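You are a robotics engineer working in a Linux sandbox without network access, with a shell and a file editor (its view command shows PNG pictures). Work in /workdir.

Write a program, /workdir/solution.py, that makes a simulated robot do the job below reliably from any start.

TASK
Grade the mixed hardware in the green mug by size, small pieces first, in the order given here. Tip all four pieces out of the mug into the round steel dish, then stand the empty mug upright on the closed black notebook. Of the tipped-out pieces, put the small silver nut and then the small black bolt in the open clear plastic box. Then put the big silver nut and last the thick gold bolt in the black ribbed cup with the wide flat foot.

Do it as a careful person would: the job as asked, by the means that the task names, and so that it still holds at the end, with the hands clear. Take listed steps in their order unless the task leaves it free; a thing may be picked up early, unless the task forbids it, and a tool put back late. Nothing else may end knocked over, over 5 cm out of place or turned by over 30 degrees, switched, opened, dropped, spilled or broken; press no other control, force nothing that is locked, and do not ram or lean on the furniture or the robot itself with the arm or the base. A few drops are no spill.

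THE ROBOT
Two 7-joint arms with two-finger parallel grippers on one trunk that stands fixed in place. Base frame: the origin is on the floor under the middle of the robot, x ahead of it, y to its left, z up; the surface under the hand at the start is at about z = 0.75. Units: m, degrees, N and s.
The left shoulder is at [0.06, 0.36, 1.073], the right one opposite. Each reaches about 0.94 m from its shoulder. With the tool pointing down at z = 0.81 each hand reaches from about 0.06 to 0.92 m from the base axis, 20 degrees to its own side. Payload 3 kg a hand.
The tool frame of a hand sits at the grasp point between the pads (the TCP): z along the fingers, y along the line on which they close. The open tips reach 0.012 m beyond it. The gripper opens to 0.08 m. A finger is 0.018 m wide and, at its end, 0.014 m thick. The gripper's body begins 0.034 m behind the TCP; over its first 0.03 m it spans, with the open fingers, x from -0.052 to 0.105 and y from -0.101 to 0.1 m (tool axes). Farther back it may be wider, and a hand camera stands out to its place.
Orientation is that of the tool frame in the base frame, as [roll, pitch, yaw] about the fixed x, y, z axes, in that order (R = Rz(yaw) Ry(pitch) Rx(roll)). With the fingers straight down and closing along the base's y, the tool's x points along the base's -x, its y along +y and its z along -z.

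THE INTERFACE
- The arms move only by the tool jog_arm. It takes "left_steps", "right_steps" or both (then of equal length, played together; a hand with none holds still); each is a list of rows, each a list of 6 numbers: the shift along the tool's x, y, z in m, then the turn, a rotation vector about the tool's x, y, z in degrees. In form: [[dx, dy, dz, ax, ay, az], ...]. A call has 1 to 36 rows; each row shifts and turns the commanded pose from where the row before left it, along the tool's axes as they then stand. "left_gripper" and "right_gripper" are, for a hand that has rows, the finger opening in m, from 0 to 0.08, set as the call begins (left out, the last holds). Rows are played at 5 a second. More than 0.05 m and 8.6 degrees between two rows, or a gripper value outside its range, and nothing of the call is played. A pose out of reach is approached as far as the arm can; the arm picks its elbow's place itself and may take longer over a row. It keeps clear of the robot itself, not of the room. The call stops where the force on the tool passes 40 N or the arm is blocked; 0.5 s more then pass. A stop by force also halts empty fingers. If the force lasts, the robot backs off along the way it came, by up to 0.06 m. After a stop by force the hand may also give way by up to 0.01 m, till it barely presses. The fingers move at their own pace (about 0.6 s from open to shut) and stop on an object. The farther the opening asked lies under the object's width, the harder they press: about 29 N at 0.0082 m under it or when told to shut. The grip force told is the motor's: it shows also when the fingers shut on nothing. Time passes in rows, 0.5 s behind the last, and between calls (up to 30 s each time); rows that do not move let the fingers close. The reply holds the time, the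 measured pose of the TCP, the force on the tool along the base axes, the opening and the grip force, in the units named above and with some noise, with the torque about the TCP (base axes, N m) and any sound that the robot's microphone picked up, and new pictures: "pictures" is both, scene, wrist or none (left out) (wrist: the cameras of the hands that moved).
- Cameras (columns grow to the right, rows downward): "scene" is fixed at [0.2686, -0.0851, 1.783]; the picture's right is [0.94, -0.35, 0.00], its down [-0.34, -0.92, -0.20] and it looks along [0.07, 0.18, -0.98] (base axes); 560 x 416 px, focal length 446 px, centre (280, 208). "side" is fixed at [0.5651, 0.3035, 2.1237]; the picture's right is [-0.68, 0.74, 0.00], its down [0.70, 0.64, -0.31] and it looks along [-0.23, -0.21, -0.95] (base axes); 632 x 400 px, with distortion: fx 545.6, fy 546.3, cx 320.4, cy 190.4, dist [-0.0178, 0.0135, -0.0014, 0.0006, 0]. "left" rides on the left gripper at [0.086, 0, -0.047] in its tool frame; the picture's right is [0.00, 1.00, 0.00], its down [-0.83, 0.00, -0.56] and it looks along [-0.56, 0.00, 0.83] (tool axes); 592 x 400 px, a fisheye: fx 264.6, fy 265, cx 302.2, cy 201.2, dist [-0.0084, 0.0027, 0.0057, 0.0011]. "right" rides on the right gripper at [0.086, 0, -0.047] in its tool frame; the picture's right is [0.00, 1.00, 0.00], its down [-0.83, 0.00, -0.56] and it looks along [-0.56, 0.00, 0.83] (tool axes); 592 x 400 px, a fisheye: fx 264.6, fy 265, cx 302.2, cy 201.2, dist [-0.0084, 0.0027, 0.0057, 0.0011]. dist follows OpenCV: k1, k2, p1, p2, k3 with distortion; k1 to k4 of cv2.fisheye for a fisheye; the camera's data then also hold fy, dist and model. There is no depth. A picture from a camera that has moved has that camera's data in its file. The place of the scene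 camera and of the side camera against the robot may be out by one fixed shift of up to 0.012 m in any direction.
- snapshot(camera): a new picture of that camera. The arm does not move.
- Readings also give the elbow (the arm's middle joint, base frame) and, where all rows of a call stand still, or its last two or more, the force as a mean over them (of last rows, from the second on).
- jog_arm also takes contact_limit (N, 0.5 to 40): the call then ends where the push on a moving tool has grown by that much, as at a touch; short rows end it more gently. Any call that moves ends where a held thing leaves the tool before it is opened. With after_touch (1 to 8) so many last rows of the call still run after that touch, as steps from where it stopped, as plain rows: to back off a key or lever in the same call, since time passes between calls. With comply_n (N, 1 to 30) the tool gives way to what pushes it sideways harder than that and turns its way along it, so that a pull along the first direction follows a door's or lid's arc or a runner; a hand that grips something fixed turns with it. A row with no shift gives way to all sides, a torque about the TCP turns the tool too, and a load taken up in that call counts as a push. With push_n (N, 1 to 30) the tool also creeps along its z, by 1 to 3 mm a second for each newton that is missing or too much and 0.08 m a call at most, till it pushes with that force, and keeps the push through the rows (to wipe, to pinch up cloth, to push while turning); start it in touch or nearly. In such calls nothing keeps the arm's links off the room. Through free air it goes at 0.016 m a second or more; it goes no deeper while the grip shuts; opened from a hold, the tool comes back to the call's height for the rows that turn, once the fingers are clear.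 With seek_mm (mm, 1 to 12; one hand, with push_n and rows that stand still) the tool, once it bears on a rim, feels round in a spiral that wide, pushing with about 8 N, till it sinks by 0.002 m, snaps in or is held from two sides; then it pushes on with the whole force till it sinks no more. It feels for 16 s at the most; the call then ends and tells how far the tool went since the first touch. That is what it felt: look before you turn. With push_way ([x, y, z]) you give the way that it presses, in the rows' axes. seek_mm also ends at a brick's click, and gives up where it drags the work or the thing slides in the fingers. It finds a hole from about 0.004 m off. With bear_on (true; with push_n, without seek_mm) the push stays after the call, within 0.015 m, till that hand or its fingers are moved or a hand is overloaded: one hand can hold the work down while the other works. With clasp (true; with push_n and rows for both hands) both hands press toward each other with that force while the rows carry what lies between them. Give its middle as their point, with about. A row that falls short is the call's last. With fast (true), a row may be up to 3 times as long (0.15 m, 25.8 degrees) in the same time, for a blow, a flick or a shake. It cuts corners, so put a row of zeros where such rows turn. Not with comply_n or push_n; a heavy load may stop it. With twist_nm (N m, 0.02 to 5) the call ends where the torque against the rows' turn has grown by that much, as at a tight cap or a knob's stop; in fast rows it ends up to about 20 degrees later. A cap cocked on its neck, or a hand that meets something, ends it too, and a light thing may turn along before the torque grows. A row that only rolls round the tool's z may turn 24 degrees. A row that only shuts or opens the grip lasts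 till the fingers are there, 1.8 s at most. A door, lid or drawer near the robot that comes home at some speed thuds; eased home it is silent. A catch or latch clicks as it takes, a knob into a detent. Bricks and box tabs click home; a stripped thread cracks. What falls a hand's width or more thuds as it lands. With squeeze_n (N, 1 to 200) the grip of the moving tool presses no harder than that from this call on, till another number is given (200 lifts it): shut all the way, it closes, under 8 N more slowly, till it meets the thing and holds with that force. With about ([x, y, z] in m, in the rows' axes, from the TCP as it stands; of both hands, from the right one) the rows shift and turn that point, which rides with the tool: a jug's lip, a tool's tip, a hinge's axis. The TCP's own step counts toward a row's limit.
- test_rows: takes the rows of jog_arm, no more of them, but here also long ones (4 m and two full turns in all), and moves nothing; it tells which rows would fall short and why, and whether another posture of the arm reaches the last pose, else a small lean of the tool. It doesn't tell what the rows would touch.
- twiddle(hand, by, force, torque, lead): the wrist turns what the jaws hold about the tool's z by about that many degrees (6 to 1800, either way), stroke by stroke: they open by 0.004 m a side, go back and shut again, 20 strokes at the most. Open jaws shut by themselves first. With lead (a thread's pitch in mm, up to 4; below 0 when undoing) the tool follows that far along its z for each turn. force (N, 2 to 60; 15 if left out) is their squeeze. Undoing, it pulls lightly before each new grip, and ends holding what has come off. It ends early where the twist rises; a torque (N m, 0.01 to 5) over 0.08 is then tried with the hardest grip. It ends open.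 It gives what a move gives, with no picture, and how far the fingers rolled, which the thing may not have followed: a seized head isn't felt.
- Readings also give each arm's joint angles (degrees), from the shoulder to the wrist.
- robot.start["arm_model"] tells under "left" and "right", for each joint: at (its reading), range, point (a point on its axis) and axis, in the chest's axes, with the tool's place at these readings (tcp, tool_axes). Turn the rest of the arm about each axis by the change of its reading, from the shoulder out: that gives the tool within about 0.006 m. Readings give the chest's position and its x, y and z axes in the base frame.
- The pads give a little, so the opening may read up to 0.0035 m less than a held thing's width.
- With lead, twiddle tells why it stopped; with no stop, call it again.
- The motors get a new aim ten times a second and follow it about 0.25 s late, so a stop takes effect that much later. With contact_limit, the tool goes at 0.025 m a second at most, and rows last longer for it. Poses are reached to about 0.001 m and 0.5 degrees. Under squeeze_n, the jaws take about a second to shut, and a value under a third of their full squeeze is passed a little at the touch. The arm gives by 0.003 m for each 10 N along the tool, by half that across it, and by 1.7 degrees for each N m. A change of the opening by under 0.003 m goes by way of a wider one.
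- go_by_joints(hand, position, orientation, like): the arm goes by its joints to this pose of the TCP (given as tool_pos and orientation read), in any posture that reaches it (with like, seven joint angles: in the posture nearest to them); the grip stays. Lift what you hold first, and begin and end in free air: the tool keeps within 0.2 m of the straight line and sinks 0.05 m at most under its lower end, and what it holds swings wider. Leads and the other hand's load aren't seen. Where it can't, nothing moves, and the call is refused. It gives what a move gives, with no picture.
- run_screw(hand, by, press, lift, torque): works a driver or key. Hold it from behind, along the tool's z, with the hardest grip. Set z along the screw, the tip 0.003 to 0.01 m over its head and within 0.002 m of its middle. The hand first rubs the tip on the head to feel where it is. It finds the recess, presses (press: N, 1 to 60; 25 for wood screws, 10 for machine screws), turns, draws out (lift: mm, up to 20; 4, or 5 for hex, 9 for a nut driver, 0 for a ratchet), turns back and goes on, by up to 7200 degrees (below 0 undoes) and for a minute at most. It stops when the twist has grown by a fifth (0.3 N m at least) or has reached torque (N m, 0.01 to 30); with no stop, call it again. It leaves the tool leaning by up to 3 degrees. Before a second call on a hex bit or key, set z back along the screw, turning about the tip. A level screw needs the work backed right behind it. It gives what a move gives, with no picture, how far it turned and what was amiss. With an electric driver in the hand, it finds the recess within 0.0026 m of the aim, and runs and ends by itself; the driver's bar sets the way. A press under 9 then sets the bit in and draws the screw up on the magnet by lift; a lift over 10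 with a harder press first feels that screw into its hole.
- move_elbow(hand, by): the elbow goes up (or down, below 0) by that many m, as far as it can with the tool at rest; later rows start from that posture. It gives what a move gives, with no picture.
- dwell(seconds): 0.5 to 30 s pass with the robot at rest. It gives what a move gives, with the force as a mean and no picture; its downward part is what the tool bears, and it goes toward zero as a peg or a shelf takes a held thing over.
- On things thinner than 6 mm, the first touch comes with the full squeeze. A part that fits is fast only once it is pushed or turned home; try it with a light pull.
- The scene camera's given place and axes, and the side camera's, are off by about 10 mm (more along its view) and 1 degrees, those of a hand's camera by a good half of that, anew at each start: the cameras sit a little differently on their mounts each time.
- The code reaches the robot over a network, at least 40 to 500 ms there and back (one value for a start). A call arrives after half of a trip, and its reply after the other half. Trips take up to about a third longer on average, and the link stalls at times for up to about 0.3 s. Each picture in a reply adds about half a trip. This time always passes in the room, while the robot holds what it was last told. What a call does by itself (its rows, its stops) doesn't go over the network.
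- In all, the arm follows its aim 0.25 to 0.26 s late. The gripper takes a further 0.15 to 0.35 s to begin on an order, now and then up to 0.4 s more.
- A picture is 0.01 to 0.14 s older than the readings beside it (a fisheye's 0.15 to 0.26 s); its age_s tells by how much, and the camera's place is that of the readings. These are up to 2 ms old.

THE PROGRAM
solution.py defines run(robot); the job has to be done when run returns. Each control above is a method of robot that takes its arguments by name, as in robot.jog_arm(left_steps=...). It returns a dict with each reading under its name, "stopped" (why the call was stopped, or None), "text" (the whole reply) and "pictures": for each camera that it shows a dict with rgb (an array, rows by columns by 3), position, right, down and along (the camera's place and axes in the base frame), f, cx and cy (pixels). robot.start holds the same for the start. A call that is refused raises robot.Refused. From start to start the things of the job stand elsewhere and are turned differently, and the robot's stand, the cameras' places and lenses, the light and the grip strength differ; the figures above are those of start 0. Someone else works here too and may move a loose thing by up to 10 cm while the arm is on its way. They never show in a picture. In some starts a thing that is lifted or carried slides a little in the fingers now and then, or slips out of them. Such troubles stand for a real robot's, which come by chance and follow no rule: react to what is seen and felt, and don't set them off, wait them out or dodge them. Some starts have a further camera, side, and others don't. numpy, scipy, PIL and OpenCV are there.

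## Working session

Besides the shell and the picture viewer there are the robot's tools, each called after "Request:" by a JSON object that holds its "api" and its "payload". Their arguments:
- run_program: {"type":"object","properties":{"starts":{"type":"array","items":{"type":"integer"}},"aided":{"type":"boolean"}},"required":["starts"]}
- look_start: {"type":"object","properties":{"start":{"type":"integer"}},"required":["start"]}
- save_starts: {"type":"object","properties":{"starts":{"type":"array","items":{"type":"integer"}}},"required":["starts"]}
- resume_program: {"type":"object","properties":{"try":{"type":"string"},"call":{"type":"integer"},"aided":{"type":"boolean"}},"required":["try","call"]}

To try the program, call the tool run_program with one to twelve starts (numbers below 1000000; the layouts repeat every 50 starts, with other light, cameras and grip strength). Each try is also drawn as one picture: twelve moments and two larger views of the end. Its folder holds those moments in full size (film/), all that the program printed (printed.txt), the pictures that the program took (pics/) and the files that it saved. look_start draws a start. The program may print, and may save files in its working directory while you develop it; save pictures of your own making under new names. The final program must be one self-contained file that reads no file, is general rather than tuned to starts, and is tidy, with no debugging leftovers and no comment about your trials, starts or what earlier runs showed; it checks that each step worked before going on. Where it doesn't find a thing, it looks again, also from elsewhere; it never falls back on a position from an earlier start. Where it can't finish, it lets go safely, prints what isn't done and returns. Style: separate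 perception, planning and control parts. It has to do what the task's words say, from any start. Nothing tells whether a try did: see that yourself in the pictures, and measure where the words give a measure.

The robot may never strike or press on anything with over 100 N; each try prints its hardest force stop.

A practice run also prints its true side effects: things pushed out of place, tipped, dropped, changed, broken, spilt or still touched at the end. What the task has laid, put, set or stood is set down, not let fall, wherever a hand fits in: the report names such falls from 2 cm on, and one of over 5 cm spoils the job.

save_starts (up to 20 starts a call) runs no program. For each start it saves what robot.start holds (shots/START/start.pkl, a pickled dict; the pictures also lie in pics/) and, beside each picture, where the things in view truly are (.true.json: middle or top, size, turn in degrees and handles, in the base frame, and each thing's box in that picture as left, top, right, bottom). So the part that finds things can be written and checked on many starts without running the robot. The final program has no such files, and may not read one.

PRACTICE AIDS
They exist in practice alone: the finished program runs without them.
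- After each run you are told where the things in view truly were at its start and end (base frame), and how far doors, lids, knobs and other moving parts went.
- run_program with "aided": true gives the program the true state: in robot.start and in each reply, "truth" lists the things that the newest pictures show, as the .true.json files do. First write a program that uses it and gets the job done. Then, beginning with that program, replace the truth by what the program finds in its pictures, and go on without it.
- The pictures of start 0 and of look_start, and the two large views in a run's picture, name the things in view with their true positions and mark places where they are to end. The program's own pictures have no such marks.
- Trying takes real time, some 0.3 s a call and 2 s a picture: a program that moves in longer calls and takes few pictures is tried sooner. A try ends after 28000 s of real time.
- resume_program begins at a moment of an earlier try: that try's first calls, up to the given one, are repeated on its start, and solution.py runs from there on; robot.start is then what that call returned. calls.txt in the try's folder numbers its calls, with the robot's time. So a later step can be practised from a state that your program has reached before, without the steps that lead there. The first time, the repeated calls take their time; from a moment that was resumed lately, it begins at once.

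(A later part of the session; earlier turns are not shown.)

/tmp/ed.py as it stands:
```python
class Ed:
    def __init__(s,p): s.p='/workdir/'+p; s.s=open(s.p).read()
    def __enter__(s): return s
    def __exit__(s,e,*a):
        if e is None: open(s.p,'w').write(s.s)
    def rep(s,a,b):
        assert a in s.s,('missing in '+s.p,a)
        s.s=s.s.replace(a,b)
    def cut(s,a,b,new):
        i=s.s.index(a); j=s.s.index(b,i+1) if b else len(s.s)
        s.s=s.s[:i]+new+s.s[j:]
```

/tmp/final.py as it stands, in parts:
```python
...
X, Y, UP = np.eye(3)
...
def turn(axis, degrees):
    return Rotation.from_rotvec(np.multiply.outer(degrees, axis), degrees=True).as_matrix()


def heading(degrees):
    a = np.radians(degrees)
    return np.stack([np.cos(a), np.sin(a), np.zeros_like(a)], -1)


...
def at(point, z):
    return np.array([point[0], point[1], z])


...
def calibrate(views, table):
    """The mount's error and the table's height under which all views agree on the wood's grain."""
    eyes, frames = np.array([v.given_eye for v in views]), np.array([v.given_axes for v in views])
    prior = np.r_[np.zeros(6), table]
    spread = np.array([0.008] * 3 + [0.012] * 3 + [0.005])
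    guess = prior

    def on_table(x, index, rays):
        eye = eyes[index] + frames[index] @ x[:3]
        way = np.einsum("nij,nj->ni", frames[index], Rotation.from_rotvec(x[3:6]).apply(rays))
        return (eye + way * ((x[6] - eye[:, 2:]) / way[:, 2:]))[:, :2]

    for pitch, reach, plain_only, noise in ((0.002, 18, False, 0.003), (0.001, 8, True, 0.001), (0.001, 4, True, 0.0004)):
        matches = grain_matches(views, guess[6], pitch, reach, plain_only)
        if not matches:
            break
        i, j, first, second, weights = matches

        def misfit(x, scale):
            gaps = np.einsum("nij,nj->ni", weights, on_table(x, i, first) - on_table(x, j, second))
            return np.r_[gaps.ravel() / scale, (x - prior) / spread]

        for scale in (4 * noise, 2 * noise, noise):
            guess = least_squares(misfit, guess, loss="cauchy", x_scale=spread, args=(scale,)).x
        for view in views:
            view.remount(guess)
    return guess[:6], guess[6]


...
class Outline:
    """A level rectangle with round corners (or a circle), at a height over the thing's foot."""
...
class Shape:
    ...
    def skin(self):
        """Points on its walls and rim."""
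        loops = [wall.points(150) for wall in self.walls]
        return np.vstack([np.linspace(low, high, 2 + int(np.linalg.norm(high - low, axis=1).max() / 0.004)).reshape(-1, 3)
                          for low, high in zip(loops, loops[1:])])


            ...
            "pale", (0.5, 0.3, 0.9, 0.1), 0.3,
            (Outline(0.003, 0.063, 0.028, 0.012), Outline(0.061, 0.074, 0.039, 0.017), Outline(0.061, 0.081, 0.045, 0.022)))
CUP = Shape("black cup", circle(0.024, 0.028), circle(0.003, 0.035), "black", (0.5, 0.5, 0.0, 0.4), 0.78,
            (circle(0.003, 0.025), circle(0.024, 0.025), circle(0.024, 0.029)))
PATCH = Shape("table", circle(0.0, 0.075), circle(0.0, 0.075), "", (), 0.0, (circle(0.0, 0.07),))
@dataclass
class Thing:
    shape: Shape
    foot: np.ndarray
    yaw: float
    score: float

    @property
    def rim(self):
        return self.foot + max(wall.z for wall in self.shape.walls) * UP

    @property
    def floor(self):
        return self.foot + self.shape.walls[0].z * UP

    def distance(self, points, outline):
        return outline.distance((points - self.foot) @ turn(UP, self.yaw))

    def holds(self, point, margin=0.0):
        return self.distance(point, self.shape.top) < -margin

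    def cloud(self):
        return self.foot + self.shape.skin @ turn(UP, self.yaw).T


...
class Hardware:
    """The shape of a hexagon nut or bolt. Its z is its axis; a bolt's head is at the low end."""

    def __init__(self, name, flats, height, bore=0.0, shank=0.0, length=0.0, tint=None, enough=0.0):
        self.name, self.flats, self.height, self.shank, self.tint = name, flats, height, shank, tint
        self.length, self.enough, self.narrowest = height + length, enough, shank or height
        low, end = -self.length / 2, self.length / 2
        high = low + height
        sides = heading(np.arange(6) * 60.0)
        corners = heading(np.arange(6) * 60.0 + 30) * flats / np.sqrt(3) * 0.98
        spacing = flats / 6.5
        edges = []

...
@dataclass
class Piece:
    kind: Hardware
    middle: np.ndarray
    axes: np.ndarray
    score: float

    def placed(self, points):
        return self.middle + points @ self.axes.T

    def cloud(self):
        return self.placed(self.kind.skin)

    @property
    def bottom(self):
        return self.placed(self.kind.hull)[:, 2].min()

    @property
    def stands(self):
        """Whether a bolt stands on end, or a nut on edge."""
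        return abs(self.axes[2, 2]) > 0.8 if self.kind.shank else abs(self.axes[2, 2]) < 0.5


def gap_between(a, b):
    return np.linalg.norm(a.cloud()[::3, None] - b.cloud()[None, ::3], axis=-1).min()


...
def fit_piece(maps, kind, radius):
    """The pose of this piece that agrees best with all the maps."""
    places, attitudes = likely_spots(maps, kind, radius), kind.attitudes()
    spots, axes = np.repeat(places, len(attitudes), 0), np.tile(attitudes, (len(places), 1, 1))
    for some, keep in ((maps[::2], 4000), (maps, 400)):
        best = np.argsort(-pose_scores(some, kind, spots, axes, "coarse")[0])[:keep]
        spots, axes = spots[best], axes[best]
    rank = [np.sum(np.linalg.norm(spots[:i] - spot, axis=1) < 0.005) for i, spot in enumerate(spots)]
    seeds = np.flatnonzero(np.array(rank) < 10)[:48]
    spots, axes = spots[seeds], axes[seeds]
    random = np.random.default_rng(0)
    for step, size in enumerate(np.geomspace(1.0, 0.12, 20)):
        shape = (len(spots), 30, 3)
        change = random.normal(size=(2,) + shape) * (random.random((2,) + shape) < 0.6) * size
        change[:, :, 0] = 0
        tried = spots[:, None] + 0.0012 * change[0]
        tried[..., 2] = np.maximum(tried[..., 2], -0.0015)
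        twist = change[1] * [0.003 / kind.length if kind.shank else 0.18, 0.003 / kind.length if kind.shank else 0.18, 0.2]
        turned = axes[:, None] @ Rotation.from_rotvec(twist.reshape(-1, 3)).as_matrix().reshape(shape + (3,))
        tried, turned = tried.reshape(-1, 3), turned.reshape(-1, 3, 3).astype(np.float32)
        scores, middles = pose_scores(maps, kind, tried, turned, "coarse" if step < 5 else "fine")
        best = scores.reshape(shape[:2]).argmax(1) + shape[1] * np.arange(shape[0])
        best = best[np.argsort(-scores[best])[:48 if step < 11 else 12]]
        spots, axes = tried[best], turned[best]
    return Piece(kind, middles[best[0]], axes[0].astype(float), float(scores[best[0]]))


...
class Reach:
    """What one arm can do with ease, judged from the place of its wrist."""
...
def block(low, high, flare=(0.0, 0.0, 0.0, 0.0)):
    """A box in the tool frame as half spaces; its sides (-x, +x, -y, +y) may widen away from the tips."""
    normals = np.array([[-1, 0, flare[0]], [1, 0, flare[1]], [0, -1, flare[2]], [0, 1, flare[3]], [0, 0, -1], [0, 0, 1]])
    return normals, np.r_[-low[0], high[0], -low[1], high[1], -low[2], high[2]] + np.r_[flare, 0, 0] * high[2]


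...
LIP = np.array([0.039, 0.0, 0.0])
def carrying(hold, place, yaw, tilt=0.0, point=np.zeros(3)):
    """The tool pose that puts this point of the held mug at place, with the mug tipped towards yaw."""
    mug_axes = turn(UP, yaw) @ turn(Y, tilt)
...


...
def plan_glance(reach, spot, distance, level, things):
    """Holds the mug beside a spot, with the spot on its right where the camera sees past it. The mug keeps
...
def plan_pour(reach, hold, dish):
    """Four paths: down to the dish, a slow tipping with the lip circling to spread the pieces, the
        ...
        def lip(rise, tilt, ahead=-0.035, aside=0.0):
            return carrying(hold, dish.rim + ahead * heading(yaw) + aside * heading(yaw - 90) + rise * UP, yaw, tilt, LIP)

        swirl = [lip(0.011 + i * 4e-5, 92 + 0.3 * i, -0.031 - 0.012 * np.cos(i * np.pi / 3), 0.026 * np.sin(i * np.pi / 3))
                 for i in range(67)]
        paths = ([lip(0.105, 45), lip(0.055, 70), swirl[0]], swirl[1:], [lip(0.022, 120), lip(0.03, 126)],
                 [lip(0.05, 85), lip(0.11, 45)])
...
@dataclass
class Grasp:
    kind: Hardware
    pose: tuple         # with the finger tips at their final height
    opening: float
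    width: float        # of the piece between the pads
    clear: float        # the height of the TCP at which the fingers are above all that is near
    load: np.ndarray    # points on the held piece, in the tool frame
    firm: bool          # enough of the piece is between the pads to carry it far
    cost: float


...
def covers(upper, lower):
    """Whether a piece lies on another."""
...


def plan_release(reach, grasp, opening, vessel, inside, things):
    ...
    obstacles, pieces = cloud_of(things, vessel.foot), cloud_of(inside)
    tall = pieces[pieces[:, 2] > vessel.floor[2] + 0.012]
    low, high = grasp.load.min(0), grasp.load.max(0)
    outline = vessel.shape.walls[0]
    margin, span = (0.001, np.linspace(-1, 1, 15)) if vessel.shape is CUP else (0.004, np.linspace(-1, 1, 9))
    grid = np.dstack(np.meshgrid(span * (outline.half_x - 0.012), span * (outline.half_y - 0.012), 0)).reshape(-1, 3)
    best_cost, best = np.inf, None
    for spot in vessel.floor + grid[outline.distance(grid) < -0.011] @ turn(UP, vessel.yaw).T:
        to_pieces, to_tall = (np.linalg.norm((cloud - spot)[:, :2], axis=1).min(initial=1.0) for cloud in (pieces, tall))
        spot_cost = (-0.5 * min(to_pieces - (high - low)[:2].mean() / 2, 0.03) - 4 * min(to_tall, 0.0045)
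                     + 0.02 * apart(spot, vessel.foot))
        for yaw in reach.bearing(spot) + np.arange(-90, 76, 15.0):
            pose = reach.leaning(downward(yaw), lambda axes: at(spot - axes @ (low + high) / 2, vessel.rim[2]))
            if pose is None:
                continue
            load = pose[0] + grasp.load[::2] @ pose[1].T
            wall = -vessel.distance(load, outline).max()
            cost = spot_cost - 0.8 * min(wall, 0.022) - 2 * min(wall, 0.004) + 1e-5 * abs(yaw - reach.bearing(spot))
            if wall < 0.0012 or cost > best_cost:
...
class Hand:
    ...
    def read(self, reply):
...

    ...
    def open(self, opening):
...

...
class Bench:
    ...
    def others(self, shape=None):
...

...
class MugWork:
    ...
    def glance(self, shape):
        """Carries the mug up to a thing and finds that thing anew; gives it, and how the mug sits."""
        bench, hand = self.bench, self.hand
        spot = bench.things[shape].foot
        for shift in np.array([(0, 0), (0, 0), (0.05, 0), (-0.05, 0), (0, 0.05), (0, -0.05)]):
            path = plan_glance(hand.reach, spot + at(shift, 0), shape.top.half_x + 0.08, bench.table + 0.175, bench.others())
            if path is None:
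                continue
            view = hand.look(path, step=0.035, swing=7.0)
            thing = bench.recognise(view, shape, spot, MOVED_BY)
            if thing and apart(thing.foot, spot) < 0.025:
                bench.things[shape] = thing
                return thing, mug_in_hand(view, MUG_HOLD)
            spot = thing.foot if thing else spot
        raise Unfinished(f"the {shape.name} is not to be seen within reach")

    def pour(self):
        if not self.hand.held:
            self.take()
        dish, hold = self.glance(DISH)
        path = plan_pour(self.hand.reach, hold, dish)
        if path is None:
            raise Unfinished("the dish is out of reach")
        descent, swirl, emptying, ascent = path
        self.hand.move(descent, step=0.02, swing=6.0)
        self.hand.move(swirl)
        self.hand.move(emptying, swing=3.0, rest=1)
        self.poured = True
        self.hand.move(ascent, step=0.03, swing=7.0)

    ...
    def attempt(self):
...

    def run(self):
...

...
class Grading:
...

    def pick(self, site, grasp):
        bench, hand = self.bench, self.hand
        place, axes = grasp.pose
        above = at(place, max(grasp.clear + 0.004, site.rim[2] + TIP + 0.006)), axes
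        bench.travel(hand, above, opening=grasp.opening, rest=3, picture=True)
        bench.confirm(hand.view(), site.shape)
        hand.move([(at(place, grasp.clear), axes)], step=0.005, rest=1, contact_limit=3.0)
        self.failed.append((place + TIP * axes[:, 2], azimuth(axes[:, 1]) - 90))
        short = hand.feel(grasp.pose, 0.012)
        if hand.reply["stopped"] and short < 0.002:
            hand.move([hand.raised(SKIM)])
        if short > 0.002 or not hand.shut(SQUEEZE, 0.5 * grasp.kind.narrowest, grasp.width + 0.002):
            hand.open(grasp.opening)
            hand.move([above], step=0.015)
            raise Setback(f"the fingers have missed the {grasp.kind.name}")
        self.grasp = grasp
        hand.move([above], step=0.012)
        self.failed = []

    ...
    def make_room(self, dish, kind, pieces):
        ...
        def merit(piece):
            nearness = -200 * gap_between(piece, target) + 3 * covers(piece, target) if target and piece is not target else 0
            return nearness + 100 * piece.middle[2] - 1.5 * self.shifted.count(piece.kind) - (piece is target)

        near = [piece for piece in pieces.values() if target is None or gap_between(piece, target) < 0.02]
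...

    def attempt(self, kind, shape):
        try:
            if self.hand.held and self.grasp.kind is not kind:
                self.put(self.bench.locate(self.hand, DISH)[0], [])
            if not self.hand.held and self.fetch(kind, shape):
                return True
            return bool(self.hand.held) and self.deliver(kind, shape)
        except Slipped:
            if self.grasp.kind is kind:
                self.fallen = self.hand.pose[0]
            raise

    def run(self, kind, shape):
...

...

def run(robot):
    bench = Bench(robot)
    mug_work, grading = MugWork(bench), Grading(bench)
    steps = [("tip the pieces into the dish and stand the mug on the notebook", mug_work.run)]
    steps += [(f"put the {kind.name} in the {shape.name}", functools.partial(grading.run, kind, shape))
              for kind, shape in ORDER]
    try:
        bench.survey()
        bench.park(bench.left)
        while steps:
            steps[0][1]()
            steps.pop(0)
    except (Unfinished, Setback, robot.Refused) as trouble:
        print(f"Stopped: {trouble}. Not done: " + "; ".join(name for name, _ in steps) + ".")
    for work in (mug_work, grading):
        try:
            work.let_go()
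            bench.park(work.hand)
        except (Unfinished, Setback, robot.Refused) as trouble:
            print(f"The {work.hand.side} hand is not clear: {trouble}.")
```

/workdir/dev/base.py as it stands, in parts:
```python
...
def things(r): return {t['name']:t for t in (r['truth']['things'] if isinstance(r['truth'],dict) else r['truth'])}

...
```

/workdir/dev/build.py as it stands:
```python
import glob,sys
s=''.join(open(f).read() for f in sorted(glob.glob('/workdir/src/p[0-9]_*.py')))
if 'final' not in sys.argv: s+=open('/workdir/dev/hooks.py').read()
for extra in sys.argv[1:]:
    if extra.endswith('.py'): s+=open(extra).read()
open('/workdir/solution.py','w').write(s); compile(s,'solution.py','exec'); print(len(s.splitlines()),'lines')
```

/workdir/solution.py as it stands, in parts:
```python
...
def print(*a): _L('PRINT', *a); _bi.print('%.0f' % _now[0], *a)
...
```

```bash
cd /workdir && python3 - <<'E'
import sys; sys.path.insert(0,'/workdir/dev')
from ed import Ed
with Ed('src/p2_mount.py') as e:
    e.rep('''    for pitch, reach, plain_only, noise in ((0.002, 18, False, 0.003), (0.001, 8, True, 0.001), (0.001, 4, True, 0.0004)):
''','''    rounds = (0.002, 18, False, 0.003), (0.001, 8, True, 0.001), (0.001, 4, True, 0.0004)
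    for pitch, reach, plain_only, noise in rounds:
''')
with Ed('src/p3_things.py') as e:
    e.rep('''        return np.vstack([np.linspace(low, high, 2 + int(np.linalg.norm(high - low, axis=1).max() / 0.004)).reshape(-1, 3)
                          for low, high in zip(loops, loops[1:])])
''','''        bands = [np.linspace(low, high, 2 + int(np.linalg.norm(high - low, axis=1).max() / 0.004))
                 for low, high in zip(loops, loops[1:])]
        return np.vstack(bands).reshape(-1, 3)
''')
    e.rep('''            (Outline(0.003, 0.063, 0.028, 0.012), Outline(0.061, 0.074, 0.039, 0.017), Outline(0.061, 0.081, 0.045, 0.022)))
''','''            (Outline(0.003, 0.063, 0.028, 0.012), Outline(0.061, 0.074, 0.039, 0.017),
             Outline(0.061, 0.081, 0.045, 0.022)))
''')
    e.rep('''class Thing:
    shape: Shape
''','''class Thing:
    """A shape where it has been found; its foot is the middle of its underside."""
    shape: Shape
''')
with Ed('src/p4_pieces.py') as e:
    e.rep('''    random = np.random.default_rng(0)
''','''    random = np.random.default_rng(0)
    nod = 0.003 / kind.length if kind.shank else 0.18
''')
    e.rep('''change[1] * [0.003 / kind.length if kind.shank else 0.18, 0.003 / kind.length if kind.shank else 0.18, 0.2]''','''change[1] * [nod, nod, 0.2]''')
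    e.rep('''class Piece:
    kind: Hardware
''','''class Piece:
    """A nut or bolt where it has been found."""
    kind: Hardware
''')
    e.rep('''    """The shape of a hexagon nut or bolt. Its z is its axis; a bolt's head is at the low end."""
''','''    """The shape of a hexagon nut or bolt. Its z is its axis; a bolt's head is at the low end.
    Each row of edges is a short piece of edge: its middle, its run, the normals of the faces that meet
    there, and the radius by which a round shank's outline stands off its axis."""
''')
with Ed('src/p5_plan.py') as e:
    e.rep('''    normals = np.array([[-1, 0, flare[0]], [1, 0, flare[1]], [0, -1, flare[2]], [0, 1, flare[3]], [0, 0, -1], [0, 0, 1]])
    return normals, np.r_[-low[0], high[0], -low[1], high[1], -low[2], high[2]] + np.r_[flare, 0, 0] * high[2]
''','''    slopes = np.r_[flare, 0, 0]
    normals = np.array([-X, X, -Y, Y, -UP, UP]) + np.outer(slopes, UP)
    return normals, np.r_[-low[0], high[0], -low[1], high[1], -low[2], high[2]] + slopes * high[2]
''')
    e.rep('''            return carrying(hold, dish.rim + ahead * heading(yaw) + aside * heading(yaw - 90) + rise * UP, yaw, tilt, LIP)

        swirl = [lip(0.011 + i * 4e-5, 92 + 0.3 * i, -0.031 - 0.012 * np.cos(i * np.pi / 3), 0.026 * np.sin(i * np.pi / 3))
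                 for i in range(67)]
''','''            return carrying(hold, dish.rim + turn(UP, yaw) @ [ahead, -aside, rise], yaw, tilt, LIP)

        swirl = [lip(0.011 + i * 4e-5, 92 + 0.3 * i, -0.031 - 0.012 * ahead, 0.026 * aside)
                 for i, (ahead, aside, _) in enumerate(heading(60.0 * np.arange(67)))]
''')
    e.rep('''        to_pieces, to_tall = (np.linalg.norm((cloud - spot)[:, :2], axis=1).min(initial=1.0) for cloud in (pieces, tall))
''','''        to_pieces, to_tall = (np.linalg.norm((cloud - spot)[:, :2], axis=1).min(initial=1.0)
                              for cloud in (pieces, tall))
''')
    e.rep('''class Grasp:
    kind: Hardware
''','''class Grasp:
    """A planned pinch of a piece."""
    kind: Hardware
''')
with Ed('src/p7_job.py') as e:
    e.rep('''        spot = bench.things[shape].foot
        for shift in np.array([(0, 0), (0, 0), (0.05, 0), (-0.05, 0), (0, 0.05), (0, -0.05)]):
            path = plan_glance(hand.reach, spot + at(shift, 0), shape.top.half_x + 0.08, bench.table + 0.175, bench.others())
''','''        spot, distance = bench.things[shape].foot, shape.top.half_x + 0.08
        for shift in 0.05 * np.array([0 * X, 0 * X, X, -X, Y, -Y]):
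            path = plan_glance(hand.reach, spot + shift, distance, bench.table + 0.175, bench.others())
''')
    e.rep('''            nearness = -200 * gap_between(piece, target) + 3 * covers(piece, target) if target and piece is not target else 0
            return nearness + 100 * piece.middle[2] - 1.5 * self.shifted.count(piece.kind) - (piece is target)
''','''            other = target and piece is not target
            nearness = 3 * covers(piece, target) - 200 * gap_between(piece, target) if other else 0
            return nearness + 100 * piece.middle[2] - 1.5 * self.shifted.count(piece.kind) - (piece is target)
''')
    e.rep('''    def pour(self):
''','''    def pour(self):
        """Tips the mug out over the dish, and rights it again."""
''')
    e.rep('''    def pick(self, site, grasp):
''','''    def pick(self, site, grasp):
        """Pinches a piece and lifts it over the site's rim."""
''')
    e.rep('''    def attempt(self, kind, shape):
''','''    def attempt(self, kind, shape):
        """Goes on from wherever the last attempt has ended; tells whether the piece is in its vessel."""
''')
    e.rep('''def run(robot):
''','''def run(robot):
    """Does the steps in their order, and ends with both hands empty and out of the way."""
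''')
E
python3 dev/build.py final; awk 'length>120{print FILENAME":"FNR": "length}' src/p*.py
cat > /tmp/cmp.py <<'E'
import numpy as np
A={'__name__':'a'};B={'__name__':'b'}
import sys,types
for n,f in (('a','/tmp/final.py'),('b','/workdir/solution.py')):
    m=types.ModuleType(n); sys.modules[n]=m; exec(open(f).read(),m.__dict__)
a,b=sys.modules['a'],sys.modules['b']
for s in ('MUG','DISH','BOX','CUP','NOTEBOOK','PATCH'): assert np.allclose(getattr(a,s).skin,getattr(b,s).skin)
for x,y in zip(a.OPEN_HAND,b.OPEN_HAND): assert np.allclose(x[0],y[0]) and np.allclose(x[1],y[1])
P=[m.plan_pour(m.Reach([.06,-.36,1.073]),m.MUG_HOLD,m.Thing(m.DISH,np.array([.35,0,.75]),0,0)) for m in (a,b)]
for p,q in zip(*P):
    assert len(p)==len(q)
    for u,v in zip(p,q): assert np.allclose(u[0],v[0]) and np.allclose(u[1],v[1])
print('same')
E
python3 /tmp/cmp.py; python3 dev/build.py
```

```text
1651 lines
1717 linesTraceback (most recent call last):
  File "/tmp/cmp.py", line 7, in <module>
    for s in ('MUG','DISH','BOX','CUP','NOTEBOOK','PATCH'): assert np.allclose(getattr(a,s).skin,getattr(b,s).skin)
                                                                               ^^^^^^^^^^^^^^^^^
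    val = self.func(instance)
  File "<string>", line 283, in skin
    return _nx.concatenate(arrs, 0, dtype=dtype, casting=casting)
           ~~~~~~~~~~~~~~~^^^^^^^^^^^^^^^^^^^^^^^^^^^^^^^^^^^^^^^
ValueError: need at least one array to concatenate
```

```bash
cd /workdir && python3 dev/build.py final && sed -i "s/,'PATCH')/)/" /tmp/cmp.py && python3 /tmp/cmp.py && python3 dev/build.py
```

```text
1651 lines
same
1717 lines
```

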